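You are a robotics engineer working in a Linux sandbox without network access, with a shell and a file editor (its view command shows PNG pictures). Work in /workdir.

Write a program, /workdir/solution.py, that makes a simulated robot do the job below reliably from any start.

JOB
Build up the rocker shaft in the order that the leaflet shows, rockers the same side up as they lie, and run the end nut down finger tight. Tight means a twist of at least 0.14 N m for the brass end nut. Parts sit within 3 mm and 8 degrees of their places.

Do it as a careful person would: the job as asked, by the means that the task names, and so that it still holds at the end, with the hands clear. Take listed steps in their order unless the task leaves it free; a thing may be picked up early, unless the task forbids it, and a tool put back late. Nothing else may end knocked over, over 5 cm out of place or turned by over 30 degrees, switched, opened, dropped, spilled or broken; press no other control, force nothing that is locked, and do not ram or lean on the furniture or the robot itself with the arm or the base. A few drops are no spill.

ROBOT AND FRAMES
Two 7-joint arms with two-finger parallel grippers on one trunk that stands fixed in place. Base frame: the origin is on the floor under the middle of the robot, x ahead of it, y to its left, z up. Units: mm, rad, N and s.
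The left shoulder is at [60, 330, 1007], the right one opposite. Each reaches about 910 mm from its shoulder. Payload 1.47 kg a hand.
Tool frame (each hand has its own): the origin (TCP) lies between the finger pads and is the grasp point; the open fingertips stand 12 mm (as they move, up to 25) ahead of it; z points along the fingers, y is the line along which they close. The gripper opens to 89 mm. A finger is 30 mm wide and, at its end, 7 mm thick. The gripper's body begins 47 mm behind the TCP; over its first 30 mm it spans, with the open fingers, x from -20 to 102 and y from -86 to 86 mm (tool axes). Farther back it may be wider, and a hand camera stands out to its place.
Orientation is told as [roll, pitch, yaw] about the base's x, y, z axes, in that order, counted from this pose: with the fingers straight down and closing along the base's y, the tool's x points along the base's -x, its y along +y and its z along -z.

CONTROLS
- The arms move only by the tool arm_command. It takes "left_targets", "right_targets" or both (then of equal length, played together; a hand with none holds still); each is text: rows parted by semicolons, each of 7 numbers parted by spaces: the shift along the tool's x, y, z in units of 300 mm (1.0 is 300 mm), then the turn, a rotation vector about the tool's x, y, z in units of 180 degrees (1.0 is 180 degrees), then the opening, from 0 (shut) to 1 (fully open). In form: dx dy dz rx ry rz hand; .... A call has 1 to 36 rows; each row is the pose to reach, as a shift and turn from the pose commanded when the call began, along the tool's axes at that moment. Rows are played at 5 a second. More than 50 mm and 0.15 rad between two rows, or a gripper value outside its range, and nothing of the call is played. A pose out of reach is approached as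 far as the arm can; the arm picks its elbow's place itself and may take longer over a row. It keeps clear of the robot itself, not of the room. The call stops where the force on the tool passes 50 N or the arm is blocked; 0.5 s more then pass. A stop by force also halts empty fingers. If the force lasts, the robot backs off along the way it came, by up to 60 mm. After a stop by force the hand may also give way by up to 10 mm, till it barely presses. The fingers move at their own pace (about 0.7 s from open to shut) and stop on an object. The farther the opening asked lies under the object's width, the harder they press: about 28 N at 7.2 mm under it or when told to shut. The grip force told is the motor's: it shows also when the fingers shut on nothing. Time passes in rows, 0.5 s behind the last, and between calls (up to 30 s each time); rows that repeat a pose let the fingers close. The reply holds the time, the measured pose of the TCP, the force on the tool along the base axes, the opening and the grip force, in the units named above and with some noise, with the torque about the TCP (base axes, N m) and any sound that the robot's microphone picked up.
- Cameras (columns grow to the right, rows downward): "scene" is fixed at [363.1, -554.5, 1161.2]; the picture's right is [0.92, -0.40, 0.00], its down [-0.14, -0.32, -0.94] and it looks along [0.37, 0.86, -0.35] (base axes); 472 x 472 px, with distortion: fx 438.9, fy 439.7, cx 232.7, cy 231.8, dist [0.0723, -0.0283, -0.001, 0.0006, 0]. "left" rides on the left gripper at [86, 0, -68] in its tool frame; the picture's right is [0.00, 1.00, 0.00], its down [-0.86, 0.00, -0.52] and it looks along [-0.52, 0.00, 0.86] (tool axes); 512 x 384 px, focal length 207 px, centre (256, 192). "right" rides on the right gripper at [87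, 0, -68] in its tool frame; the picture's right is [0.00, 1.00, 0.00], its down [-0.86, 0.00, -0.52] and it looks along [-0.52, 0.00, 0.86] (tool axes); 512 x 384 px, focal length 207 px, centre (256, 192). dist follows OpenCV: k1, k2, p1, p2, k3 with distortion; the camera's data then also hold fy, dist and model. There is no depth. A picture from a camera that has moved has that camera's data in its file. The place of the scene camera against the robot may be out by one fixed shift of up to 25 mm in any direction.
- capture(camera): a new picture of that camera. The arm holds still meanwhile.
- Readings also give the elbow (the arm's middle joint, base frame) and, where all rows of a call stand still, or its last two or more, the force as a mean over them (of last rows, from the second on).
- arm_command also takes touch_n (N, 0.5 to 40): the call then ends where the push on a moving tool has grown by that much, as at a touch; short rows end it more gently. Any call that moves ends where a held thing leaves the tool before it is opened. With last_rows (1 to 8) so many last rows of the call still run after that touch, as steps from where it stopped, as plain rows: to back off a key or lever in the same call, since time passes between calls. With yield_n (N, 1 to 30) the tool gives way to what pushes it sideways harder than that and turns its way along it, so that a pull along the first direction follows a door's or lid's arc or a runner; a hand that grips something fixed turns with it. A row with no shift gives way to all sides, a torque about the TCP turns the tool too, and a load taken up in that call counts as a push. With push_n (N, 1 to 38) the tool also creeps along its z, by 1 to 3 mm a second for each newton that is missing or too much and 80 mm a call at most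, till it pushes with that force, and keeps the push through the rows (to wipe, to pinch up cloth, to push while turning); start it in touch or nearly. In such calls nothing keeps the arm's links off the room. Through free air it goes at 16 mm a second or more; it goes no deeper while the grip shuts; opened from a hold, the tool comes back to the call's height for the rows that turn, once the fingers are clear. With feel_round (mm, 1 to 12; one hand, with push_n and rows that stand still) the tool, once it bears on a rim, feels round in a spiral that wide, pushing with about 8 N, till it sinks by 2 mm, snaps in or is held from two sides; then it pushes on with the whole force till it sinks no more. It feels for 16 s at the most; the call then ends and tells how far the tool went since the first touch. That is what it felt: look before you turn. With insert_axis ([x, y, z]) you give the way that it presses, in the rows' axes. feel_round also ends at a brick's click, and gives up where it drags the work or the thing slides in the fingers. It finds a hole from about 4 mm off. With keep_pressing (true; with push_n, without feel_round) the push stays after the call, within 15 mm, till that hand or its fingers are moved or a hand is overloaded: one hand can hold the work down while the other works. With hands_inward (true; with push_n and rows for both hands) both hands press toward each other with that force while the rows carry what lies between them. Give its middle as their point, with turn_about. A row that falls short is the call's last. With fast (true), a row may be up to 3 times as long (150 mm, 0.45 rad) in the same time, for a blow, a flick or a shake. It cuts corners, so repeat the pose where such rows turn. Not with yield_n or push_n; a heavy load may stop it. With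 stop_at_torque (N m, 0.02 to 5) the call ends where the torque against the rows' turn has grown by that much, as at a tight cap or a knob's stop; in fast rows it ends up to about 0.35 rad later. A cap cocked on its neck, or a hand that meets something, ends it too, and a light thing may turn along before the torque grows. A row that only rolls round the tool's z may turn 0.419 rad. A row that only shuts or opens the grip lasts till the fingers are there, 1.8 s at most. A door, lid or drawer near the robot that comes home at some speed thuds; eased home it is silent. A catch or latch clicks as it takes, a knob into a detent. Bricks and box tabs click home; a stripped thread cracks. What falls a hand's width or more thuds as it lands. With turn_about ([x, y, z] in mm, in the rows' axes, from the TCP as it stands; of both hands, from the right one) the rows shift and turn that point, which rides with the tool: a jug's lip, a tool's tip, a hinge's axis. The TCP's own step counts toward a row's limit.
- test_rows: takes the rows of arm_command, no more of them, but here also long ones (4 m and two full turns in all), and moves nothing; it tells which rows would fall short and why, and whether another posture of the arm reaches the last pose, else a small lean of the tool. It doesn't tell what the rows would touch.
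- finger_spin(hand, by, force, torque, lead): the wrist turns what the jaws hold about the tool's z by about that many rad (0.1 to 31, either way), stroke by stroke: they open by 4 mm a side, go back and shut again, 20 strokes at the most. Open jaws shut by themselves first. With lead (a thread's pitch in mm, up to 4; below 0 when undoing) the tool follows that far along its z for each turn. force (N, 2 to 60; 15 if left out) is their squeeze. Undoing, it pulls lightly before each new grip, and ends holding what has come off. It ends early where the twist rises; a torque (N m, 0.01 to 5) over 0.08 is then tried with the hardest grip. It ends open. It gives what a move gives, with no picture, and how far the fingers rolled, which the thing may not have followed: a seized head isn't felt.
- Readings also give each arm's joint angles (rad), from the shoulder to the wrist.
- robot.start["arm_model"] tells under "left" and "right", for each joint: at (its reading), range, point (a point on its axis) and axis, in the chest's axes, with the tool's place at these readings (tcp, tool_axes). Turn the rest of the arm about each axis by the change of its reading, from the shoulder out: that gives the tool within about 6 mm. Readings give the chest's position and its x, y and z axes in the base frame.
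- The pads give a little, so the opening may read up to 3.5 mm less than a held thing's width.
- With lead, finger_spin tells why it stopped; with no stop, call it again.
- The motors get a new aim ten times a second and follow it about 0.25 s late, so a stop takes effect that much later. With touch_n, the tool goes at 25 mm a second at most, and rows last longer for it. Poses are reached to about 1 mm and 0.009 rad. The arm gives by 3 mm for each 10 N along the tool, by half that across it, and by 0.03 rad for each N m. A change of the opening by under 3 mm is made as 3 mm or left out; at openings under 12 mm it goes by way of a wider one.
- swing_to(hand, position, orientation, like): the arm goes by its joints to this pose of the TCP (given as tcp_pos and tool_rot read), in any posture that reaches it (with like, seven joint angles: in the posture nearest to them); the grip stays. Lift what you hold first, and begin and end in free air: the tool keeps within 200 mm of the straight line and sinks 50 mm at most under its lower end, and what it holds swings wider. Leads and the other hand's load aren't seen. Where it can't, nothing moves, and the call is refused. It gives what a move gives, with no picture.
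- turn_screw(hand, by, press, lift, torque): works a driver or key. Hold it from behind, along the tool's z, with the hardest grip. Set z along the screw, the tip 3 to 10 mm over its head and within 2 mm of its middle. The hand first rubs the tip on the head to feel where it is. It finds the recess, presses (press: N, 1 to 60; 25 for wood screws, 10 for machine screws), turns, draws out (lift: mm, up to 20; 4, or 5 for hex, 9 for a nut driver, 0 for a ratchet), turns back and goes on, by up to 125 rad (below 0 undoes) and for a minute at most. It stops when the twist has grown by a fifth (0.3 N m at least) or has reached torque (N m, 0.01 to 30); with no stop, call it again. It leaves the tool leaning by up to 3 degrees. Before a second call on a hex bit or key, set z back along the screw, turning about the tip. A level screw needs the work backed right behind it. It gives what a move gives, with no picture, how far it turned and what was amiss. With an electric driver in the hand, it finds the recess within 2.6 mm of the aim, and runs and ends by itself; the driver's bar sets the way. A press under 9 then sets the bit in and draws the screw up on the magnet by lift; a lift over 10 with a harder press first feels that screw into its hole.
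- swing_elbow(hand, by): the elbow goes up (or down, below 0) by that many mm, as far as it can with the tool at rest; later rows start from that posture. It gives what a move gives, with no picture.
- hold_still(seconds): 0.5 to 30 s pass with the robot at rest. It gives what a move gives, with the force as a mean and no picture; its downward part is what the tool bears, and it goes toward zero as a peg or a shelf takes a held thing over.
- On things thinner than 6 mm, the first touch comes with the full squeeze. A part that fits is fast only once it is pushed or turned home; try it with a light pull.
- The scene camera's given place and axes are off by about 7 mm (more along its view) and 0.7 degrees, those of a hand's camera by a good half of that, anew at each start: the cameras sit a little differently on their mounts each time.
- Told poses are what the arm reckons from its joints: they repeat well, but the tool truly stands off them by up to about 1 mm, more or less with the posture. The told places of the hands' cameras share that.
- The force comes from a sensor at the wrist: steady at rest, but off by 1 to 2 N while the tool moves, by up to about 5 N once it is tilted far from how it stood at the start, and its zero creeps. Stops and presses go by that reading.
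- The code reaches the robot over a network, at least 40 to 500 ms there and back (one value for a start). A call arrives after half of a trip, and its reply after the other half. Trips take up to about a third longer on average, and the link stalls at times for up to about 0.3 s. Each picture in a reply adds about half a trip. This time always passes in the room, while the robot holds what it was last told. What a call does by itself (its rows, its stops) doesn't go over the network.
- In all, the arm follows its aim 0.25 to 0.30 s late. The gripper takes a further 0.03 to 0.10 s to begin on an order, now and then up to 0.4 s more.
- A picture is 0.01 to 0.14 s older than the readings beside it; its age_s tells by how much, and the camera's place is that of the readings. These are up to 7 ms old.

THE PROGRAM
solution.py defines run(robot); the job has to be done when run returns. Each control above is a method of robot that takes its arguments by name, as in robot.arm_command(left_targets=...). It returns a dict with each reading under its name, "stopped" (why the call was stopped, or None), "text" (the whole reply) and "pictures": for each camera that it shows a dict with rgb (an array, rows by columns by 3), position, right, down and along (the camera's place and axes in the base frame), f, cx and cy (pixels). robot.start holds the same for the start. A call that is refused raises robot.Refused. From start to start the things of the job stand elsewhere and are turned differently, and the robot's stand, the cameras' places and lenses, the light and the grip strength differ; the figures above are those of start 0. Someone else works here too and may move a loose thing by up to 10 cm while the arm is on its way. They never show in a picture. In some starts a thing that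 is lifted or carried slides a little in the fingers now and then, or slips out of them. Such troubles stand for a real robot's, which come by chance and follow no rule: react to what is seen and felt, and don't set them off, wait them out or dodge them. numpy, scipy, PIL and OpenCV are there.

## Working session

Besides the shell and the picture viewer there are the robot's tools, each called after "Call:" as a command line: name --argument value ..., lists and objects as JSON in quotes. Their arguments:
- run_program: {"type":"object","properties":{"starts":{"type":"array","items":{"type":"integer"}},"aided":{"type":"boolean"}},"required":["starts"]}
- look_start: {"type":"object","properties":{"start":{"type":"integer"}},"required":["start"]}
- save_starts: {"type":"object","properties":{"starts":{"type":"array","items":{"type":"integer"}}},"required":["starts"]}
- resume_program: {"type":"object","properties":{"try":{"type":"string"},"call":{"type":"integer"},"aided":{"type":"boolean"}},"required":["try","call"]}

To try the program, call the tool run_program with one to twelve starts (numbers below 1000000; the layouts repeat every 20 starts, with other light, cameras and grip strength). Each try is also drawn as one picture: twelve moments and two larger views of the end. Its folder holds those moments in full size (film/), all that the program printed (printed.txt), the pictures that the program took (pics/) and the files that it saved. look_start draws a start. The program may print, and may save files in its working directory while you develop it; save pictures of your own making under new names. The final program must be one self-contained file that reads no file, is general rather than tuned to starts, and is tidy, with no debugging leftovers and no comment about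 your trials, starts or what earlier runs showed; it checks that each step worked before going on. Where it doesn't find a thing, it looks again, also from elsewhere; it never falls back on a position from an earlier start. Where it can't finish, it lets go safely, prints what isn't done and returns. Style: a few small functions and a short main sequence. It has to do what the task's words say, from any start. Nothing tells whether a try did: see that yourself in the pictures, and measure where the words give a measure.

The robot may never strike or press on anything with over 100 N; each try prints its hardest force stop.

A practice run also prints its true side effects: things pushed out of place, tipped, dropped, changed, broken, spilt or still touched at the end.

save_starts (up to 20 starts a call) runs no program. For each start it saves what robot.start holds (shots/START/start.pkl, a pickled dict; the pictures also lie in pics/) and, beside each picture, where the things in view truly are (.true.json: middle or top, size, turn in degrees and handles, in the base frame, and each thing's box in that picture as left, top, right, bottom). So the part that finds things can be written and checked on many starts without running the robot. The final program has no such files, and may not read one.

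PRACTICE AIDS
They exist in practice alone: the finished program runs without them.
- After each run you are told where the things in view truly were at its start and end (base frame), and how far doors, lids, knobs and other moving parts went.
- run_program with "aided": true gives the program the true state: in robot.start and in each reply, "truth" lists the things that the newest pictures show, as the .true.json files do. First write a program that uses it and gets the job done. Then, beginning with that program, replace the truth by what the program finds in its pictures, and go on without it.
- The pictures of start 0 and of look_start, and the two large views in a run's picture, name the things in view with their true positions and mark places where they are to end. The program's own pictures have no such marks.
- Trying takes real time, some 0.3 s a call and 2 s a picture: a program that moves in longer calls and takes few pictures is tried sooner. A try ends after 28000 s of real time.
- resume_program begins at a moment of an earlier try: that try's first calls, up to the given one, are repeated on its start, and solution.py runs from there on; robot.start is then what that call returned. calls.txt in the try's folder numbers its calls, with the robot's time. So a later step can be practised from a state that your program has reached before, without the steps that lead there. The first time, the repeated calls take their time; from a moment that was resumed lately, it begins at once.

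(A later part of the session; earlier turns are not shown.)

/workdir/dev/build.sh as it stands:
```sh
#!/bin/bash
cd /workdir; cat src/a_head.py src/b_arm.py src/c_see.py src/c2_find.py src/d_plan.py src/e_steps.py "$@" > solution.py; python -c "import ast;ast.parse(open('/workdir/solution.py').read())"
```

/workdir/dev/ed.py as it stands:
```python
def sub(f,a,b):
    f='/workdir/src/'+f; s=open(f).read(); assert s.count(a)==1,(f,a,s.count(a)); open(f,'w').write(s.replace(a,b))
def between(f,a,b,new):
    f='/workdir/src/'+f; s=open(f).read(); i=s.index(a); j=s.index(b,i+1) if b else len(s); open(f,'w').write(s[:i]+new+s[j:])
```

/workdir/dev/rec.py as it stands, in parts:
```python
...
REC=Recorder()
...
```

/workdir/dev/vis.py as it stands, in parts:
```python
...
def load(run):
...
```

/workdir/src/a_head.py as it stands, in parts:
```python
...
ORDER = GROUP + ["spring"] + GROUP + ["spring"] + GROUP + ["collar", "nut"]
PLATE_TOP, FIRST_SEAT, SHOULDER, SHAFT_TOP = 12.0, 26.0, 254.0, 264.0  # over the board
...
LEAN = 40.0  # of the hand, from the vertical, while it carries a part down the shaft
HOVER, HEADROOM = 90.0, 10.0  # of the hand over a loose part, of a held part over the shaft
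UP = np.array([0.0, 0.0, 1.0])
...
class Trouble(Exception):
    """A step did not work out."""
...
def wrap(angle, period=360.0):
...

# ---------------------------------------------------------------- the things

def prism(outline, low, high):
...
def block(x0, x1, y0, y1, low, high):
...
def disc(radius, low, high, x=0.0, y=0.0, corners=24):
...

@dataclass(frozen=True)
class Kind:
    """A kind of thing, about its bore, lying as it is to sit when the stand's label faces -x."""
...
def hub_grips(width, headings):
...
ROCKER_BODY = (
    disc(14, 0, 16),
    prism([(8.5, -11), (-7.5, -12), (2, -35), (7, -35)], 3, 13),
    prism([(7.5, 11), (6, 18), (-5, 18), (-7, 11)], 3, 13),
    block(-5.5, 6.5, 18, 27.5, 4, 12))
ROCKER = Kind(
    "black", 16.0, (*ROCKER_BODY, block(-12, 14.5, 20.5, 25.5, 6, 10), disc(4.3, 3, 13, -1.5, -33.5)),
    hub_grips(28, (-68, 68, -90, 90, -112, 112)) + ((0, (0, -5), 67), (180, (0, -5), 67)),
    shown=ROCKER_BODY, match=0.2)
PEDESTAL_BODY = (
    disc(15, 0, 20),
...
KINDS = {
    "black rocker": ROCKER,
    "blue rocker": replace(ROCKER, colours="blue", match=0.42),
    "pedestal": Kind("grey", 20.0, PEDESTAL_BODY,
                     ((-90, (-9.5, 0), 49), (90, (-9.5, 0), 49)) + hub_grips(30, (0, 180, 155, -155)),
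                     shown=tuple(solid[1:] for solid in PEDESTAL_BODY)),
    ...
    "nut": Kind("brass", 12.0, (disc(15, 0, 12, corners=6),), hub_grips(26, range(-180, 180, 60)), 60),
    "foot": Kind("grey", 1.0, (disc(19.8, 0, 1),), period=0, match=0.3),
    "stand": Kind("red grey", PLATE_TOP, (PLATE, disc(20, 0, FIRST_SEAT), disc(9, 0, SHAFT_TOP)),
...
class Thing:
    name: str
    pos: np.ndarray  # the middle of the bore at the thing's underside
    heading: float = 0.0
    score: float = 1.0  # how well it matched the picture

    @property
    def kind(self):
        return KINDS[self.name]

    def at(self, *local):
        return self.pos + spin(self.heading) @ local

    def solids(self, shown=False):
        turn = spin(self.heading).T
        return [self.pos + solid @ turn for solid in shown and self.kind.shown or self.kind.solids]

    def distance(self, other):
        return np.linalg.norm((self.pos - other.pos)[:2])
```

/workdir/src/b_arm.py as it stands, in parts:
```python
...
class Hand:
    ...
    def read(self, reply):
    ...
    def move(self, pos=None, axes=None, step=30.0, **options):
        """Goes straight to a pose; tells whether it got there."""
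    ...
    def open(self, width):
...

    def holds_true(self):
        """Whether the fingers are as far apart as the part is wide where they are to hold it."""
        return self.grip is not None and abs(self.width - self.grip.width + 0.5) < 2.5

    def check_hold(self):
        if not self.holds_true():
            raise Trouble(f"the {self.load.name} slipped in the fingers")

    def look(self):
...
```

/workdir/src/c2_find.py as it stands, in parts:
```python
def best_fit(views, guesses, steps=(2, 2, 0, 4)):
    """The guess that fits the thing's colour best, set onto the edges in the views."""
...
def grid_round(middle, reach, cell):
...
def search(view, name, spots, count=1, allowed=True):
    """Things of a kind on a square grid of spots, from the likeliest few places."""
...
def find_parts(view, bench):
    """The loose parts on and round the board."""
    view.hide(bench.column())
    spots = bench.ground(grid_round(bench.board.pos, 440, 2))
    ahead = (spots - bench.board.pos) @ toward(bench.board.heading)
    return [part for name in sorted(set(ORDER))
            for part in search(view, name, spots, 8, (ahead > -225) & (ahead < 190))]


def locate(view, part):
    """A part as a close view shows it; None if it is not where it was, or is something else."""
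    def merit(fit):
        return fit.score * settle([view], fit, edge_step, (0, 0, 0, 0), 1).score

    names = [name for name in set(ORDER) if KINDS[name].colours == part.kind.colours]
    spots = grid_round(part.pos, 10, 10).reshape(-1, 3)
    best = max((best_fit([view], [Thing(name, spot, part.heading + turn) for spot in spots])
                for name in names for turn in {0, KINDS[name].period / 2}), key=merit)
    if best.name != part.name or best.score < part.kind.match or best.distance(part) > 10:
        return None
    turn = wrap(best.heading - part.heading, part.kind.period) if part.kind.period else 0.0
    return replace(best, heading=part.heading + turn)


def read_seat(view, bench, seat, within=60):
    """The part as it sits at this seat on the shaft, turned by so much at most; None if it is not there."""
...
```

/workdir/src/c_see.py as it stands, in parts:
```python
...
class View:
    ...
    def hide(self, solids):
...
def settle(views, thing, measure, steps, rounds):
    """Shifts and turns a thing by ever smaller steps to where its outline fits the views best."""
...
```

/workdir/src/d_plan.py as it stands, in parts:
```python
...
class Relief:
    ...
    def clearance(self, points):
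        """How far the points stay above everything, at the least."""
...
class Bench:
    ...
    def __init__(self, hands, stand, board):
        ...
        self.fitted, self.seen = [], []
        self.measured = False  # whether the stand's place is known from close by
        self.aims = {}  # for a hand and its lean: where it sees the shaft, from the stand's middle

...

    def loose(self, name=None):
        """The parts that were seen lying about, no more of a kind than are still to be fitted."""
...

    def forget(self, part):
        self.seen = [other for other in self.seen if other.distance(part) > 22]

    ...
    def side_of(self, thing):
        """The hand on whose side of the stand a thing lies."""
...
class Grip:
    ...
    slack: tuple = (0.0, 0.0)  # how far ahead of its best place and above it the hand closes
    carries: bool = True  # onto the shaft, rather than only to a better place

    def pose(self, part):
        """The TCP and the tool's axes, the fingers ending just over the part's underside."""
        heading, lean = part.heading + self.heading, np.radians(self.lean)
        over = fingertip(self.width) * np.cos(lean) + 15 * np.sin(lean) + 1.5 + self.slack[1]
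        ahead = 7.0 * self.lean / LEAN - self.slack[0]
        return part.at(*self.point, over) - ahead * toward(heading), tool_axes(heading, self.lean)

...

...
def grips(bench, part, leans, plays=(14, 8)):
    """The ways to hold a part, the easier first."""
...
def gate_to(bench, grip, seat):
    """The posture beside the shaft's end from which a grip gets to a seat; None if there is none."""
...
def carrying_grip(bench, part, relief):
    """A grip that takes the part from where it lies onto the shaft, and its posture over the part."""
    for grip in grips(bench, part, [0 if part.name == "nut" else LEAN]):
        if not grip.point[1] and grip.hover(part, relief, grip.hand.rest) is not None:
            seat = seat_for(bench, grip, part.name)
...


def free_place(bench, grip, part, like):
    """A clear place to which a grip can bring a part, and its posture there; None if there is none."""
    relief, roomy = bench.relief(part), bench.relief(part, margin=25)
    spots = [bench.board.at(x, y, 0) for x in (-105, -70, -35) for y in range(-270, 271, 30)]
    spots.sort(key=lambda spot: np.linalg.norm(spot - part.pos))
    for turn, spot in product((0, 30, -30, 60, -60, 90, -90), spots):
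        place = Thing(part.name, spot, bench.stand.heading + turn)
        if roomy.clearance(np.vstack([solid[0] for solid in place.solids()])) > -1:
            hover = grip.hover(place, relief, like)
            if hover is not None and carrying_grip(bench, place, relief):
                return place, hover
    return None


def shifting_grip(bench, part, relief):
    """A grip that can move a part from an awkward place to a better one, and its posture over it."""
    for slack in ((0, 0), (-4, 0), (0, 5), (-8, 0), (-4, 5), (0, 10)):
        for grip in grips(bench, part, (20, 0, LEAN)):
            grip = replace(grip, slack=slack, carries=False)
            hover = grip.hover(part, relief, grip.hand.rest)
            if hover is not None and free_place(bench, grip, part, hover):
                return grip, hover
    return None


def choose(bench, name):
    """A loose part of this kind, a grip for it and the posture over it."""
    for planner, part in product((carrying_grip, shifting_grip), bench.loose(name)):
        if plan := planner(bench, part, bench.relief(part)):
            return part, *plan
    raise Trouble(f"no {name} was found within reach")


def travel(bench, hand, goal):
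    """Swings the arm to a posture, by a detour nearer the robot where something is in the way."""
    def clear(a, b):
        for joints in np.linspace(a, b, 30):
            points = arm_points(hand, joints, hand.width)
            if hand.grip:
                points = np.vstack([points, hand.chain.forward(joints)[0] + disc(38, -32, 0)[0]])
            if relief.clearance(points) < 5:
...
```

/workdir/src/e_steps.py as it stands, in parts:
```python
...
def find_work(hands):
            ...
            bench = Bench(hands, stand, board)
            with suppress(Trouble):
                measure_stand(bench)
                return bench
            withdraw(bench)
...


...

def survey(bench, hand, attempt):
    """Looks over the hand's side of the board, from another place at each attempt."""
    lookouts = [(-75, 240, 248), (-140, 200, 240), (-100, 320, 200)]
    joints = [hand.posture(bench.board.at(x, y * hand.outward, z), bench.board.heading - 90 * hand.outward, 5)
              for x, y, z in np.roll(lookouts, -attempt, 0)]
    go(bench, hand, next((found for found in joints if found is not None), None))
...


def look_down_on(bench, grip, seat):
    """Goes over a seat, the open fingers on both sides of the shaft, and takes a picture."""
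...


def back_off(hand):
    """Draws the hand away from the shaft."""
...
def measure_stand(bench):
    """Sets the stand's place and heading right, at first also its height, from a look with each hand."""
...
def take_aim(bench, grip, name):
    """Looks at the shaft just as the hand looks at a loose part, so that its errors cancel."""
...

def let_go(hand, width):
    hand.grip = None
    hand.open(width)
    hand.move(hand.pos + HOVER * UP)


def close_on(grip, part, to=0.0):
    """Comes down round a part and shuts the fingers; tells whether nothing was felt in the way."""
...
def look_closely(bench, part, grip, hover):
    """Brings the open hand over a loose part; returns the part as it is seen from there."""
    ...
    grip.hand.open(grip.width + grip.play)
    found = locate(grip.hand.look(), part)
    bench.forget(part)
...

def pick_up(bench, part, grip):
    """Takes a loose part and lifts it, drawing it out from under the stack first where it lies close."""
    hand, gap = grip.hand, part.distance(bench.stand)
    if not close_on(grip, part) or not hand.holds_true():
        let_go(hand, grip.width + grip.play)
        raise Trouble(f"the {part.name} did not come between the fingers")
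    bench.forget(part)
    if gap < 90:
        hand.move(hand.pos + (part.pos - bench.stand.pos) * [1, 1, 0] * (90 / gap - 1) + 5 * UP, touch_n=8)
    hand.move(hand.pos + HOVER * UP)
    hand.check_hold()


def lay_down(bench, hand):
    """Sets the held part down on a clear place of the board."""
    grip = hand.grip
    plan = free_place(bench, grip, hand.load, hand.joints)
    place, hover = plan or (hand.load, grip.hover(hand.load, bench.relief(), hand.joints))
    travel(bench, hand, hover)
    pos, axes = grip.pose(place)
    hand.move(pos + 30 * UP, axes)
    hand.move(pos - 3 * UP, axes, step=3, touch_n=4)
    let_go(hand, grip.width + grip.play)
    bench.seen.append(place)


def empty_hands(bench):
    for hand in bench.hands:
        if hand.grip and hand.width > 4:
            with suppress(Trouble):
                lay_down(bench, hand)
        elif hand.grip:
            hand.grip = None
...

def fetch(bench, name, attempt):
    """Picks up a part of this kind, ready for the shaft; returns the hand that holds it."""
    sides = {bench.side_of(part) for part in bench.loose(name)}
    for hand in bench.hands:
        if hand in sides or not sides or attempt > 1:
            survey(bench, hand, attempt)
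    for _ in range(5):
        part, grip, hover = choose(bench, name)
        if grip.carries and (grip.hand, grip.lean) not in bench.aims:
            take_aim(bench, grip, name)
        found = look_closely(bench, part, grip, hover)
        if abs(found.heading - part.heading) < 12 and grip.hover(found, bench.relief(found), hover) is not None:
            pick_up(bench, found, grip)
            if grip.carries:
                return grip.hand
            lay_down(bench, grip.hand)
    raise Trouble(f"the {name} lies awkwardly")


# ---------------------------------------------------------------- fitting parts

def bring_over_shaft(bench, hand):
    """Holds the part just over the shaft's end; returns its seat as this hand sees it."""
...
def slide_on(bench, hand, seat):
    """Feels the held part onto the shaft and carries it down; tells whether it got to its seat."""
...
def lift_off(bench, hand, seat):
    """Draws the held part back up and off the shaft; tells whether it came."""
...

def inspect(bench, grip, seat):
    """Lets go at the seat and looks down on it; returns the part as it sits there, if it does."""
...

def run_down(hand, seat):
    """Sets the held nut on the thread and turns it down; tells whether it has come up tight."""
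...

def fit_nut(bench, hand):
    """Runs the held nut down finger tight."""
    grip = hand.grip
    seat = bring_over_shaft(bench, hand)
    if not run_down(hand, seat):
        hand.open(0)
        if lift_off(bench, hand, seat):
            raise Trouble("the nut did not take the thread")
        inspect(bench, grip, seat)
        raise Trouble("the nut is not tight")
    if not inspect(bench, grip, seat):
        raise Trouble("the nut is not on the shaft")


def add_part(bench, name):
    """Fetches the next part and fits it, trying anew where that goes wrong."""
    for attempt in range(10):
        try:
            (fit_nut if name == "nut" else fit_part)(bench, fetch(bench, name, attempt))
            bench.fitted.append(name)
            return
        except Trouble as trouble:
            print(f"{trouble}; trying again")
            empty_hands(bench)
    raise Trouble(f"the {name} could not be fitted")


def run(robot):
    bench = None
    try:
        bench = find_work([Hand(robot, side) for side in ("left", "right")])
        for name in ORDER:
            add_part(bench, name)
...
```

```bash
cd /workdir; cp -r src src_019b; cat > /tmp/e2.py <<'EOF'
exec(open('/workdir/dev/ed.py').read())
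# ---- kinds
sub('a_head.py','''    prism([(7.5, 11), (6, 18), (-5, 18), (-7, 11)], 3, 13),
    block(-5.5, 6.5, 18, 27.5, 4, 12))''','''    prism([(7.5, 11), (6.7, 18), (-3.7, 18), (-7, 11)], 3, 13),
    block(-4.2, 7.2, 18, 27.5, 4, 12))''')
sub('a_head.py','''PEDESTAL_BODY = (''','''UPSIDE_DOWN = replace(ROCKER, solids=mirrored(ROCKER.solids), shown=mirrored(ROCKER_BODY))
ON_ITS_SIDE = Kind("black", 28.0, (block(-8, 8, -11, 11, 3, 25), block(-5, 5, -31, 31, 9, 19)),
                   hub_grips(67, (0, 180)) + hub_grips(16, (-90, 90)), 180, match=0.2)
PEDESTAL_BODY = (''')
sub('a_head.py','''@dataclass(frozen=True)
class Kind:''','''def mirrored(solids):
    return tuple(solid * [-1, 1, 1] for solid in solids)


@dataclass(frozen=True)
class Kind:''')
sub('a_head.py','''    "foot": Kind(''','''    "black rocker, upside down": UPSIDE_DOWN,
    "blue rocker, upside down": replace(UPSIDE_DOWN, colours="blue", match=0.35),
    "black rocker, on its side": ON_ITS_SIDE,
    "blue rocker, on its side": replace(ON_ITS_SIDE, colours="blue", match=0.3),
    "spring, on its side": Kind("brass", 25.0, (block(-14, 14, -10.5, 10.5, 3, 22),),
                                hub_grips(25, (0, 180)), 180, match=0.3),
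    "foot": Kind(''')
sub('a_head.py','''    def at(self, *local):''','''    @property
    def sort(self):
        """Its name, whichever way up it lies."""
        return self.name.split(",")[0]

    @property
    def fallen(self):
        return self.name != self.sort

    def at(self, *local):''')
sub('a_head.py','''HOVER, HEADROOM''','''TIP = 112.0  # by which the hand tips a part that has fallen over
NEAR = 90.0  # to the shaft, within which a loose part comes to lie under the stack
HOVER, HEADROOM''')
# ---- hand
between('b_arm.py','    def holds_true','    def check_hold','''    def holds_true(self):
        """Whether the fingers hold the part: for the shaft, by just the width that was meant."""
        if self.grip and self.grip.carries:
            return abs(self.width - self.grip.width + 0.5) < 2.5
        return self.grip is not None and self.width > 4

''')
# ---- finding
sub('c2_find.py','for name in sorted(set(ORDER))\n','for name in bench.expected()\n')
between('c2_find.py','def locate','def read_seat','''def locate(view, bench, part):
    """A part as a close view shows it; None if it is not about where it was, or is something else."""
    def merit(fit):
        return fit.score * settle([view], fit, edge_step, (0, 0, 0, 0), 1).score

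    names = [name for name in bench.expected() if KINDS[name].colours == part.kind.colours]
    spots = grid_round(part.pos, 10, 10).reshape(-1, 3)
    best = max((best_fit([view], [Thing(name, spot, part.heading + turn) for spot in spots])
                for name in names for turn in {0, KINDS[name].period / 2}), key=merit)
    if best.sort != part.sort or best.score < best.kind.match:
        return None
    turn = wrap(best.heading - part.heading, best.kind.period) if best.kind.period else 0.0
    return replace(best, heading=part.heading + turn)


''')
between('c2_find.py','def read_seat',None,'''def read_seat(view, bench, seat, within=60, play=1.5):
    """The part as it sits at this seat on the shaft, turned by so much at most; None if it is not there."""
    rest = bench.stand.pos[2] + SHAFT_TOP - seat.pos[2]
    if rest > seat.kind.height:
        view.hide([seat.pos + disc(9, seat.kind.height, rest)])
    turns = range(-within, within + 1, 15) if seat.kind.period else [0]
    part = best_fit([view], [replace(seat, heading=seat.heading + turn) for turn in turns], (play, play, 0, 4))
    return part if part.score > 0.8 * seat.kind.match else None


def read_stack(view, bench, seat):
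    """The part at this seat and the one under it, as they sit; None for what is not seen."""
    top = read_seat(view, bench, seat)
    if top is None or not bench.top().kind.period:
        return top, None
    view.hide(top.solids())
    return top, read_seat(view, bench, bench.top().in_line_with(top), within=30, play=0.6)


''')
sub('a_head.py','''    def distance(self, other):''','''    def in_line_with(self, other):
        return replace(self, pos=np.r_[other.pos[:2], self.pos[2]])

    def distance(self, other):''')
# ---- bench
sub('d_plan.py','''        self.measured = False''','''        self.mishaps = set()  # the sorts of parts with which something has gone wrong
        self.misses = []  # the parts and grips where the fingers took no hold
        self.measured = False''')
between('d_plan.py','    def loose','    def forget','''    def expected(self):
        """The kinds to look for: the parts, after a mishap also as they may have fallen."""
        return [name for name in KINDS if name in ORDER or name.split(",")[0] in self.mishaps]

    def loose(self, sort=None):
        """The parts that were seen lying about, no more of a sort than are still to be fitted."""
        left, parts = Counter(ORDER[len(self.fitted):]), []
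        for part in sorted(self.seen, key=lambda part: -part.score):
            if left[part.sort] > 0 and all(part.distance(other) > 22 for other in parts):
                left[part.sort] -= 1
                parts.append(part)
        return sorted((part for part in parts if sort in (None, part.sort)), key=lambda part: part.pos[0])

    def lacks(self, sort):
        return len(self.loose(sort)) < ORDER[len(self.fitted):].count(sort)

    def missed(self, part):
        """The grips that took no hold of the part where it lies."""
        return [grip for other, grip in self.misses if other.distance(part) < 15]

''')
sub('d_plan.py','''only to a better place
''','''only to a better place
    tip: float = 0.0  # by which the hand turns the part over on the way there

    @property
    def tipped(self):
        return replace(self, lean=self.lean - self.tip, tip=0.0)
''')
sub('d_plan.py','15 * np.sin(lean)','15 * abs(np.sin(lean))')
sub('d_plan.py','''    for grip in grips(bench, part, [0 if part.name == "nut" else LEAN]):
        if not grip.point[1] and grip''','''    for grip in grips(bench, part, [0 if part.name == "nut" else LEAN]):
        if not (part.fallen or grip.point[1]) and grip''')
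between('d_plan.py','def free_place','def travel','''def free_place(bench, grip, part, like):
    """A clear place to which a grip can bring a part, and its posture there; None if there is none."""
    relief, roomy = bench.relief(part), bench.relief(part, margin=25)
    spots = [bench.board.at(x, y, 0) for x in (-105, -70, -35) for y in range(-270, 271, 30)]
    spots.sort(key=lambda spot: np.linalg.norm(spot - part.pos))
    turns = [grip.hand.outward * way - grip.heading for way in (130, 160, 100)]
    for turn, spot in product(turns if grip.tip else (0, 30, -30, 60, -60, 90, -90), spots):
        place = Thing(part.sort, spot, bench.stand.heading + turn)
        if roomy.clearance(np.vstack([solid[0] for solid in place.solids()])) > -1:
            hover = grip.tipped.hover(place, relief, like)
            if hover is not None and (grip.tip or carrying_grip(bench, place, relief)):
                return place, hover
    return None


def shifting_grip(bench, part, relief):
    """A grip that can tip a fallen part or move one to a better place, and its posture over it."""
    options = [replace(grip, tip=TIP) for grip in grips(bench, part, [45]) if part.fallen]
    options += [replace(grip, slack=slack) for slack in ((0, 0), (-4, 0), (0, 5), (-8, 0), (-4, 5), (0, 10))
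                for grip in grips(bench, part, (20, 0, LEAN))]
    missed = [(grip.heading, grip.tip) for grip in bench.missed(part)]
    for grip in sorted(options, key=lambda grip: missed.count((grip.heading, grip.tip))):
        grip = replace(grip, carries=False)
        hover = grip.hover(part, relief, grip.hand.rest)
        if hover is not None and free_place(bench, grip, part, hover):
            return grip, hover
    return None


def choose(bench, name):
    """A loose part of this sort, a grip for it and the posture over it."""
    def rank(option):
        part, planner = option
        best = shifting_grip if bench.missed(part) else carrying_grip
        return part.distance(bench.stand) > NEAR, planner is not best

    for part, planner in sorted(product(bench.loose(name), (carrying_grip, shifting_grip)), key=rank):
        if plan := planner(bench, part, bench.relief(part)):
            return part, *plan
    raise Trouble(f"no {name} was found within reach")


''')
# ---- steps
sub('e_steps.py','''def look_down_on(''','''def look_for(bench, name, attempt):
    """Looks where the parts of a sort were; while one is lacking, on both sides and from elsewhere."""
    sides = {bench.side_of(part) for part in bench.loose(name)}
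    for lookout in range(attempt, attempt + 3):
        for hand in bench.hands:
            if hand in sides or bench.lacks(name):
                survey(bench, hand, lookout)
        if not bench.lacks(name):
            return


def look_down_on(''')
sub('e_steps.py','def survey(bench, hand, attempt):\n    """Looks over the hand\'s side of the board, from another place at each attempt."""','def survey(bench, hand, lookout):\n    """Looks over the hand\'s side of the board from one of three places."""')
sub('e_steps.py','np.roll(lookouts, -attempt, 0)','np.roll(lookouts, -lookout, 0)')
between('e_steps.py','def let_go','def close_on','''def let_go(hand):
    hand.open(min(hand.FULL_OPENING, max(hand.width + hand.grip.play, 30)))
    hand.grip = None
    hand.move(hand.pos + HOVER * UP)


''')
sub('e_steps.py','locate(grip.hand.look(), part)','locate(grip.hand.look(), bench, part)')
between('e_steps.py','def pick_up','def empty_hands','''def pick_up(bench, part, grip):
    """Takes a loose part and lifts it, drawing it out from under the stack first where it lies close."""
    hand, gap = grip.hand, part.distance(bench.stand)
    if not close_on(grip, part) or not hand.holds_true():
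        bench.misses.append((part, grip))
        hand.grip = None
        hand.open(grip.width + grip.play)
        hand.move(hand.pos + HOVER * UP)
        raise Trouble(f"the {part.sort} did not come between the fingers")
    bench.forget(part)
    if gap < NEAR:
        hand.move(hand.pos + (part.pos - bench.stand.pos) * [1, 1, 0] * (NEAR / gap - 1) + 5 * UP, touch_n=8)
    hand.move(hand.pos + HOVER * UP)
    hand.check_hold()


def lay_down(bench, hand):
    """Sets the held part down on a clear place of the board or, failing that, right below the hand."""
    grip, low = hand.grip, np.r_[hand.pos[:2], bench.board.pos[2]]
    with suppress(Trouble):
        place, hover = free_place(bench, grip, hand.load, hand.joints) or (None, None)
        travel(bench, hand, hover)
        low, axes = grip.tipped.pose(place)
        hand.move(low + 45 * UP, axes)
        bench.seen.append(place if grip.tip else replace(place, name=hand.load.name))
    hand.move(low - 3 * UP, step=3, touch_n=4)
    hand.grip = None
    hand.open(max(hand.width, grip.width) + grip.play)
    hand.move(hand.pos + HOVER * UP)


''')
between('e_steps.py','def let_go','def close_on','''def let_go(hand, width):
    hand.grip = None
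    hand.open(width)
    hand.move(hand.pos + HOVER * UP)


''')
sub('e_steps.py','''        hand.grip = None
        hand.open(grip.width + grip.play)
        hand.move(hand.pos + HOVER * UP)
        raise''','''        let_go(hand, grip.width + grip.play)
        raise''')
sub('e_steps.py','''    hand.grip = None
    hand.open(max(hand.width, grip.width) + grip.play)
    hand.move(hand.pos + HOVER * UP)
''','''    let_go(hand, max(hand.width, grip.width) + grip.play)
''')
sub('e_steps.py','''            with suppress(Trouble):
                lay_down(bench, hand)
''','''            lay_down(bench, hand)
''')
between('e_steps.py','def fetch','# ------','''def fetch(bench, name, attempt):
    """Picks up a part of this sort, ready for the shaft; returns the hand that holds it."""
    look_for(bench, name, attempt)
    for _ in range(5):
        if not bench.measured:
            measure_stand(bench)
        part, grip, hover = choose(bench, name)
        if grip.carries and (grip.hand, grip.lean) not in bench.aims:
            take_aim(bench, grip, name)
        found = look_closely(bench, part, grip, hover)
        same = found.name == part.name and found.distance(part) < 10 and abs(found.heading - part.heading) < 12
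        if same and grip.hover(found, bench.relief(found), hover) is not None:
            pick_up(bench, found, grip)
            if grip.carries:
                return grip.hand
            lay_down(bench, grip.hand)
            if grip.tip:
                look_for(bench, name, attempt)
    raise Trouble(f"the {name} lies awkwardly")


''')
between('e_steps.py','def inspect','def run_down','''def release(grip, part):
    """Lets go of a part on the shaft and draws back; returns a picture from over it."""
    hand = grip.hand
    hand.grip = None
    hand.open(grip.width + 14)
    pos, axes = grip.pose(part)
    if hand.pos[2] > pos[2] + HOVER:
        hand.move(pos + HOVER * UP, axes, step=6, touch_n=6)
    else:
        hand.move(np.r_[hand.pos[:2], pos[2] + HOVER], axes)
    view = hand.look()
    back_off(hand)
    return view


def misturn(bench, part):
    return wrap(bench.stand.heading - part.heading) if part and part.kind.period else 0.0


def straighten(bench, top, under=None):
    """Turns the top part, or the one under it, toward its heading.

    Returns the two as they sit then; None for the top one if its seat is felt to be bare.
    """
    def turned(part):
        return replace(part, heading=part.heading + np.clip(misturn(bench, part), -40, 40))

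    part = under or top
    for grip in grips(bench, part, [LEAN], [14]):
        suits = grip.width > 40 if under else not grip.point[1]
        if suits and all(gate_to(bench, grip, it) is not None for it in (part, turned(part))):
            hand = grip.hand
            top = read_seat(look_down_on(bench, grip, part), bench, top, within=0) or top
            part = under.in_line_with(top) if under else top
            bare = close_on(grip, part, to=grip.width - 9) and hand.width < grip.width - 6 and not under
            if hand.holds_true():
                part = turned(part)
                pos, axes = hand.grip.pose(part)
                hand.move(pos + 0.5 * UP, axes)
                top = top if under else part
            seen, under = read_stack(release(grip, part), bench, top)
            print("STRAIGHTENED", part.name, misturn(bench, seen), misturn(bench, under), bare)
            return None if bare else seen or top, under
    return top, under


def true_up(bench, top, under):
    """Sets the newly fitted part straight, and the one under it if that has been turned with it."""
    for _ in range(8):
        if abs(misturn(bench, under)) > 5:
            top, under = straighten(bench, top, under)
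        elif abs(misturn(bench, top)) > 4:
            top, under = straighten(bench, top)
    return top, under


def fit_part(bench, hand):
    """Puts the held part on the shaft, turned as the leaflet shows; tells whether it sits straight."""
    grip, name = hand.grip, hand.load.name
    seat = bring_over_shaft(bench, hand)
    carried = slide_on(bench, hand, seat)
    if not carried and lift_off(bench, hand, seat):
        del bench.aims[hand, LEAN]
        raise Trouble(f"the {name} did not go down the shaft")
    top, under = read_stack(release(grip, seat), bench, seat)
    print("SEATED", name, top and (top.pos - seat.pos, misturn(bench, top), top.score), misturn(bench, under))
    if carried and top:
        bench.aims[hand, LEAN] += (top.pos - seat.pos) / 2
    else:
        top, under = straighten(bench, top or seat)
    top, under = true_up(bench, top, under)
    if not top:
        raise Trouble(f"the {name} fell beside the shaft")
    return max(abs(misturn(bench, top)), abs(misturn(bench, under))) < 8


''')
sub('e_steps.py','''        if abs(misturn(bench, under)) > 5:''','''        if top and abs(misturn(bench, under)) > 5:''')
between('e_steps.py','def fit_nut','def run(','''def fit_nut(bench, hand):
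    """Runs the held nut down; tells whether it is tight."""
    grip = hand.grip
    seat = bring_over_shaft(bench, hand)
    tight = run_down(hand, seat)
    if not tight:
        hand.open(0)
        if lift_off(bench, hand, seat):
            raise Trouble("the nut did not take the thread")
    if not read_seat(release(grip, seat), bench, seat) or not tight:
        raise Trouble("the nut is not tight on the shaft")
    return True


def add_part(bench, name):
    """Fetches the next part and fits it, trying anew where that goes wrong."""
    for attempt in range(12):
        try:
            right = (fit_nut if name == "nut" else fit_part)(bench, fetch(bench, name, attempt))
            break
        except Trouble as trouble:
            print(f"{trouble}; trying again")
            bench.mishaps.add(name)
            empty_hands(bench)
    else:
        raise Trouble(f"the {name} could not be fitted")
    if not right:
        raise Trouble(f"the {name} does not sit straight")
    bench.fitted.append(name)


''')
EOF
python /tmp/e2.py && cat dev/x2.py | head -40; grep -n "ORDER\[len" src/*
```

```text
def experiment(robot):
    b,H=boot(robot,RUN,NF); h=H[0]
    h.asked=0
    h.grip=Grip(h,GH,(0,0),W,40.); h.load=Thing(NAME,np.array([671.,208,762]),227.)
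    seat=seat_for(b,h.grip,NAME); gate=gate_to(b,h.grip,seat); print('gate',gate.round(1),h.joints.round(1))
    travel(b,h,gate)
    truth('end')
RUN,NF,GH,W,NAME='017_start4',0,68,28,'black rocker'
src/d_plan.py:51:        left, parts = Counter(ORDER[len(self.fitted):]), []
src/d_plan.py:59:        return len(self.loose(sort)) < ORDER[len(self.fitted):].count(sort)
src/e_steps.py:402:        left = ORDER[len(bench.fitted):] if bench else ORDER
```

```bash
cd /workdir; cat > dev/x3.py <<'EOF'
# ---- spoil some parts first, then do the job
def state(tag):
    print('STATE',tag,[(t['name'][:8],[int(c) for c in t['centre']],t['yaw'],t['tilt']) for t in REC.truth if t['tilt']>5 and 'leaf' not in t['name']])
def spoil(bench,name,long,tip,used):
    for part in bench.loose(name):
        if any(part.distance(u)<60 for u in used): continue
        for grip in grips(bench,part,[45]):
            if (grip.width>60)!=long: continue
            grip=replace(grip,tip=tip,carries=False); hover=grip.hover(part,bench.relief(part),grip.hand.rest)
            if hover is not None and free_place(bench,grip,part,hover):
                part=look_closely(bench,part,grip,hover); pick_up(bench,part,grip); lay_down(bench,grip.hand); used.append(bench.seen[-1])
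                grip.hand.look(); state('spoilt '+name); bench.mishaps.add(name)
                survey(bench,grip.hand,0); print('SEEN',[(p.name,p.pos.round().tolist(),round(p.score,2)) for p in bench.loose(name)]); return
    print('could not spoil',name)
_fw=find_work
def find_work(hands):
    bench=_fw(hands)
    for h in hands: survey(bench,h,0)
    used=[]
    for name,long,tip in (('black rocker',False,112),('blue rocker',True,90),('spring',False,90)) if np.random.default_rng().random()<.5 else (('blue rocker',False,112),('black rocker',True,90),('spring',False,90)):
        try: spoil(bench,name,long,tip,used)
        except Trouble as t: print('spoil failed',t); empty_hands(bench)
    return bench
_ld=lay_down
def lay_down(bench,hand):
    tip=hand.grip.tip; _ld(bench,hand)
    if tip: hand.look(); state('after tip')
EOF
dev/build.sh dev/rec.py dev/x3.py; wc -l solution.py; python -c "
import importlib.util as u;s=u.spec_from_file_location('s','solution.py');m=u.module_from_spec(s);s.loader.exec_module(m)"; pip list 2>/dev/null | grep -i -E "flake|lint"; cat dev/summ.py
```

```text
1329 solution.py
import sys,re
for run in sys.argv[1:]:
    L=open(run+'/printed.txt').read().split('\n'); out=[]; n=0
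    for l in L:
        m=re.match(r'   #(\d+)',l)
        if m:
            n=int(m[1])
            if 'feel_down' in l: out.append('F')
            if 'REFUSED' in l: out.append('R')
            if 'left the tool' in l: out.append('\n    #%d LOST %s'%(n,l.split()[2][-40:]+' '+re.search(r'p\[.*?\]',l)[0]))
            continue
        l=re.sub(r'np.float64|array','',l); l=re.sub(r'(\d\.\d)\d+',r'\1',l); l=re.sub(r' +',' ',l).strip()
        if not l or l.startswith('FOUND') or l.startswith('File') or l.startswith('~') or l.startswith('^'): continue
        if l.startswith('SEATED'):
            h=float(l.split(']')[1].split()[0]); out.append('%s:%.0f'%(l.split()[1][:3],(h+180)%360-180))
        elif l.startswith('SPIN'): out.append('spin'+(re.search(r'rolled[^|]*',l) or [''])[0][6:70])
        else: out.append('\n    #%d %s |'%(n,l[:200]))
    print(run,' '.join(out))
```

Call:
run_program --starts '[26,27,2,9]' --aided true

```text
start 26: the program ran to its end; ended at 984 s after 461 calls; force stops 0; side effects: none; picture: runs/020_start26/film.png
truly, at the start (base frame, mm): black exhaust rocker middle [692.0, 405.0, 760.0], turned -82.0 degrees; alloy pedestal middle [700.0, 304.0, 762.0], turned -86.0 degrees; blue inlet rocker middle [767.0, -110.0, 760.0], turned -85.0 degrees; yellow spacer spring middle [620.0, -20.0, 767.0], turned -90.0 degrees; black exhaust rocker middle [621.0, 410.0, 760.0], turned -96.0 degrees; alloy pedestal middle [780.0, 311.0, 762.0], turned -95.0 degrees; blue inlet rocker middle [691.0, -105.0, 760.0], turned -98.0 degrees; yellow spacer spring middle [690.0, -20.0, 767.0], turned -90.0 degrees; black exhaust rocker middle [766.0, 410.0, 760.0], turned -94.0 degrees; alloy pedestal middle [620.0, 305.0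, 762.0], turned -90.0 degrees; blue inlet rocker middle [622.0, -110.0, 760.0], turned -86.0 degrees; bronze thrust collar middle [765.0, -10.0, 757.0], turned -90.0 degrees; brass end nut middle [645.0, 45.0, 758.0], turned -90.0 degrees; rocker shaft stand middle [685.0, 160.0, 884.0], turned -90.0 degrees; rocker job board middle [735.0, 160.0, 752.0], turned -90.0 degrees
truly, at the end (base frame, mm): black exhaust rocker middle [686.0, 155.0, 786.0], turned -91.0 degrees; alloy pedestal middle [675.0, 159.0, 886.0], turned -90.0 degrees; blue inlet rocker middle [686.0, 155.0, 904.0], turned -91.0 degrees; yellow spacer spring middle [639.0, -19.0, 765.0], turned 140.0 degrees; black exhaust rocker middle [643.0, 399.0, 764.0], turned 71.0 degrees; alloy pedestal middle [780.0, 311.0, 762.0], turned -95.0 degrees; blue inlet rocker middle [686.0, 155.0, 822.0], turned -91.0 degrees; yellow spacer spring middle [684.0, 159.0, 845.0], turned -90.0 degrees; black exhaust rocker middle [686.0, 155.0, 868.0], turned -93.0 degrees; alloy pedestal middle [675.0, 159.0, 804.0], turned -90.0 degrees; blue inlet rocker middle [628.0, -100.0, 760.0], turned -108.0 degrees; bronze thrust collar middle [765.0, -10.0, 757.0], turned -90.0 degrees; brass end nut middle [645.0, 45.0, 758.0], turned -90.0 degrees; rocker shaft stand middle [685.0, 160.0, 884.0], turned -90.0 degrees

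start 27: the program ran to its end; ended at 1144 s after 514 calls; force stops 0; side effects: none; picture: runs/020_start27/film.png
truly, at the start (base frame, mm): black exhaust rocker middle [692.0, 406.0, 760.0], turned -82.0 degrees; alloy pedestal middle [700.0, 304.0, 762.0], turned -86.0 degrees; blue inlet rocker middle [767.0, -109.0, 760.0], turned -85.0 degrees; yellow spacer spring middle [620.0, -20.0, 767.0], turned -90.0 degrees; black exhaust rocker middle [621.0, 410.0, 760.0], turned -96.0 degrees; alloy pedestal middle [780.0, 311.0, 762.0], turned -95.0 degrees; blue inlet rocker middle [691.0, -105.0, 760.0], turned -98.0 degrees; yellow spacer spring middle [690.0, -20.0, 767.0], turned -90.0 degrees; black exhaust rocker middle [766.0, 410.0, 760.0], turned -94.0 degrees; alloy pedestal middle [620.0, 305.0, 762.0], turned -90.0 degrees; blue inlet rocker middle [622.0, -109.0, 760.0], turned -86.0 degrees; bronze thrust collar middle [765.0, -10.0, 757.0], turned -90.0 degrees; brass end nut middle [645.0, 45.0, 758.0], turned -90.0 degrees; rocker shaft stand middle [685.0, 160.0, 884.0], turned -90.0 degrees
truly, at the end (base frame, mm): black exhaust rocker middle [716.0, 399.0, 764.0], turned 70.0 degrees; alloy pedestal middle [675.0, 160.0, 886.0], turned -90.0 degrees; blue inlet rocker middle [687.0, 155.0, 904.0], turned -91.0 degrees; yellow spacer spring middle [685.0, 159.0, 927.0], turned -99.0 degrees; black exhaust rocker middle [687.0, 155.0, 786.0], turned -91.0 degrees; alloy pedestal middle [780.0, 311.0, 762.0], turned -95.0 degrees; blue inlet rocker middle [687.0, 155.0, 822.0], turned -91.0 degrees; yellow spacer spring middle [686.0, 159.0, 845.0], turned -90.0 degrees; black exhaust rocker middle [687.0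, 155.0, 868.0], turned -91.0 degrees; alloy pedestal middle [676.0, 160.0, 804.0], turned -89.0 degrees; blue inlet rocker middle [627.0, -105.0, 760.0], turned -122.0 degrees; bronze thrust collar middle [765.0, -10.0, 757.0], turned -90.0 degrees; brass end nut middle [645.0, 45.0, 758.0], turned -90.0 degrees; rocker shaft stand middle [685.0, 160.0, 884.0], turned -90.0 degrees; rocker job board middle [735.0, 160.0, 752.0], turned -90.0 degrees

start 2: the program ran to its end; ended at 1302 s after 660 calls; force stops 0; side effects: none; picture: runs/020_start2/film.png
truly, at the start (base frame, mm): black exhaust rocker middle [692.0, 406.0, 760.0], turned -82.0 degrees; alloy pedestal middle [700.0, 304.0, 762.0], turned -86.0 degrees; blue inlet rocker middle [767.0, -109.0, 760.0], turned -85.0 degrees; yellow spacer spring middle [620.0, -20.0, 767.0], turned -90.0 degrees; black exhaust rocker middle [621.0, 410.0, 760.0], turned -96.0 degrees; alloy pedestal middle [780.0, 311.0, 762.0], turned -95.0 degrees; blue inlet rocker middle [691.0, -105.0, 760.0], turned -98.0 degrees; yellow spacer spring middle [690.0, -20.0, 767.0], turned -90.0 degrees; black exhaust rocker middle [766.0, 410.0, 760.0], turned -94.0 degrees; alloy pedestal middle [620.0, 305.0, 762.0], turned -90.0 degrees; blue inlet rocker middle [622.0, -109.0, 760.0], turned -86.0 degrees; bronze thrust collar middle [765.0, -10.0, 757.0], turned -90.0 degrees; brass end nut middle [645.0, 45.0, 758.0], turned -90.0 degrees; rocker shaft stand middle [685.0, 160.0, 884.0], turned -90.0 degrees
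truly, at the end (base frame, mm): black exhaust rocker middle [687.0, 155.0, 868.0], turned -91.0 degrees; alloy pedestal middle [676.0, 159.0, 886.0], turned -90.0 degrees; blue inlet rocker middle [687.0, 155.0, 904.0], turned -91.0 degrees; yellow spacer spring middle [685.0, 159.0, 927.0], turned -100.0 degrees; black exhaust rocker middle [633.0, -92.0, 785.0], turned -175.0 degrees; alloy pedestal middle [780.0, 311.0, 762.0], turned -95.0 degrees; blue inlet rocker middle [699.0, -75.0, 764.0], turned 141.0 degrees; yellow spacer spring middle [685.0, 159.0, 845.0], turned -90.0 degrees; black exhaust rocker middle [686.0, 155.0, 786.0], turned -92.0 degrees; alloy pedestal middle [676.0, 160.0, 804.0], turned -90.0 degrees; blue inlet rocker middle [687.0, 155.0, 822.0], turned -89.0 degrees; bronze thrust collar middle [765.0, -10.0, 757.0], turned -90.0 degrees; brass end nut middle [645.0, 45.0, 758.0], turned -90.0 degrees; rocker shaft stand middle [685.0, 160.0, 884.0], turned -90.0 degrees

start 9: the program ran to its end; ended at 1569 s after 696 calls; force stops 0; side effects: none; picture: runs/020_start9/film.png
truly, at the start (base frame, mm): black exhaust rocker middle [692.0, 405.0, 760.0], turned -82.0 degrees; alloy pedestal middle [700.0, 304.0, 762.0], turned -86.0 degrees; blue inlet rocker middle [767.0, -110.0, 760.0], turned -85.0 degrees; yellow spacer spring middle [620.0, -20.0, 767.0], turned -90.0 degrees; black exhaust rocker middle [621.0, 410.0, 760.0], turned -96.0 degrees; alloy pedestal middle [780.0, 311.0, 762.0], turned -95.0 degrees; blue inlet rocker middle [691.0, -105.0, 760.0], turned -98.0 degrees; yellow spacer spring middle [690.0, -20.0, 767.0], turned -90.0 degrees; black exhaust rocker middle [766.0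, 410.0, 760.0], turned -94.0 degrees; alloy pedestal middle [620.0, 305.0, 762.0], turned -90.0 degrees; blue inlet rocker middle [622.0, -110.0, 760.0], turned -86.0 degrees; bronze thrust collar middle [765.0, -10.0, 757.0], turned -90.0 degrees; brass end nut middle [645.0, 45.0, 758.0], turned -90.0 degrees
truly, at the end (base frame, mm): black exhaust rocker middle [687.0, 156.0, 868.0], turned -95.0 degrees; alloy pedestal middle [677.0, 160.0, 886.0], turned -90.0 degrees; blue inlet rocker middle [688.0, 155.0, 986.0], turned -91.0 degrees; yellow spacer spring middle [686.0, 160.0, 927.0], turned -104.0 degrees; black exhaust rocker middle [688.0, 156.0, 950.0], turned -90.0 degrees; alloy pedestal middle [677.0, 160.0, 968.0], turned -90.0 degrees; blue inlet rocker middle [688.0, 156.0, 904.0], turned -92.0 degrees; yellow spacer spring middle [686.0, 161.0, 845.0], turned -75.0 degrees; black exhaust rocker middle [688.0, 155.0, 786.0], turned -93.0 degrees; alloy pedestal middle [677.0, 160.0, 804.0], turned -88.0 degrees; blue inlet rocker middle [688.0, 155.0, 822.0], turned -92.0 degrees; bronze thrust collar middle [687.0, 160.0, 999.0], turned -91.0 degrees; brass end nut middle [686.0, 160.0, 1012.0], turned -86.0 degrees; rocker shaft stand middle [686.0, 160.0, 884.0], turned -90.0 degrees
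```

```bash
cd /workdir; python - <<'EOF'
s=open('dev/summ.py').read()
s=s.replace("""h=float(l.split(']')[1].split()[0]); out.append('%s:%.0f'%(l.split()[1][:3],(h+180)%360-180))""","""m=re.search(r'\\]\\), (-?[\\d.e-]+),.*\\) (-?[\\d.e-]+)',l); out.append('%s:%.0f/%.0f'%(l.split()[1][:3],-float(m[1]),-float(m[2])) if m else l)
        elif l.startswith('AIM') or l.startswith('STAND'): pass""")
s=s.replace("l[:200]","l[:230]")
open('dev/summ.py','w').write(s)
EOF
python dev/summ.py runs/020_start26 runs/020_start27 | cut -c1-240 | uniq -f1
```

```text
runs/020_start26 R 
    #38 STATE after tip [('blue inl', [628, -100, 760], -108.0, 180)] | 
    #39 STATE spoilt blue rocker [('blue inl', [628, -100, 760], -108.0, 180)] | 
    #42 SEEN [('blue rocker, upside down', [629.0, -94.0, 752.0], (0.7)), ('blue rocker', [688.0, -99.0, 752.0], (0.7)), ('blue rocker', [763.0, -104.0, 752.0], (0.7))] | 
    #57 STATE after tip [('black ex', [643, 399, 764], 71.0, 90), ('blue inl', [628, -100, 760], -108.0, 180)] | 
    #58 STATE spoilt black rocker [('black ex', [643, 399, 764], 71.0, 90), ('blue inl', [628, -100, 760], -108.0, 180)] | 
    #61 SEEN [('black rocker, on its side', [641.0, 394.0, 752.0], (0.4)), ('black rocker', [689.0, 410.0, 752.0], (0.5)), ('black rocker', [764.0, 415.0, 752.0], (0.5))] | 
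    #75 STATE after tip [('yellow s', [639, -19, 765], 140.0, 90), ('black ex', [643, 399, 764], 71.0, 90), ('blue inl', [628, -100, 760], -108.0, 180)] | 
    #76 STATE spoilt spring [('yellow s', [639, -19, 765], 140.0, 90), ('black ex', [643, 399, 764], 71.0, 90), ('blue inl', [628, -100, 760], -108.0, 180)] | 
    #79 SEEN [('spring', [689.0, -19.0, 752.0], (0.7))] | SEATED black rocker (([-0.7 , -0.3, 0. ]), (0.4), (0.3)) 0.0 SEATED pedestal (([0.1 , 1.1, 0. ]), (0.5), (0.6)) 1.5 SEATED blue rocker (([1.1e-13, 2.2e-01, 0.0e+00]), (0.0), (0.5)) -
    #262 no spring was found within reach; trying again | 
    #460 Not done: the spring could not be fitted. Still to be fitted: spring, black rocker, pedestal, blue rocker, collar, nut. | 
    #461 end t 984.0 |
runs/020_start27 R 
    #38 STATE after tip [('blue inl', [627, -105, 760], -122.0, 180)] | 
    #39 STATE spoilt blue rocker [('blue inl', [627, -105, 760], -122.0, 180)] | 
    #42 SEEN [('blue rocker, upside down', [630.0, -100.0, 753.0], (0.7)), ('blue rocker', [689.0, -100.0, 753.0], (0.7)), ('blue rocker', [764.0, -105.0, 753.0], (0.7))] | 
    #56 STATE after tip [('black ex', [716, 400, 764], 70.0, 90), ('blue inl', [627, -105, 760], -122.0, 180)] | 
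    #57 STATE spoilt black rocker [('black ex', [716, 400, 764], 70.0, 90), ('blue inl', [627, -105, 760], -122.0, 180)] | 
    #60 SEEN [('black rocker', [621.0, 416.0, 753.0], (0.5)), ('black rocker, on its side', [716.0, 397.0, 753.0], (0.5)), ('black rocker', [767.0, 415.0, 753.0], (0.5))] | 
    #74 STATE after tip [('black ex', [716, 400, 764], 70.0, 90), ('yellow s', [640, -19, 765], 140.0, 90), ('blue inl', [627, -105, 760], -122.0, 180)] | 
    #75 STATE spoilt spring [('black ex', [716, 400, 764], 70.0, 90), ('yellow s', [640, -19, 765], 140.0, 90), ('blue inl', [627, -105, 760], -122.0, 180)] | 
    #78 SEEN [('spring', [689.0, -20.0, 753.0], (0.7))] | F SEATED black rocker (([-2.4, 0.2, 0. ]), (-0.1), (0.3)) 0.0 F SEATED pedestal (([ 0.1, -0.3 , 0. ]), (0.0), (0.6)) 0.8 SEATED blue rocker (([0.7 , 0.0, 0. ]), (0.0), (0.5)) -0.8 sp
    #279 STATE after tip [('black ex', [716, 399, 764], 70.0, 90), ('blue inl', [627, -105, 760], -122.0, 180)] | spr:-0/-0 
    #316 the black rocker lies awkwardly; trying again | 
    #513 the black rocker, upside down is not where it was; trying again | 
    #513 Not done: the black rocker could not be fitted. Still to be fitted: black rocker, pedestal, blue rocker, collar, nut. | 
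    #514 end t 1144.2 |
```

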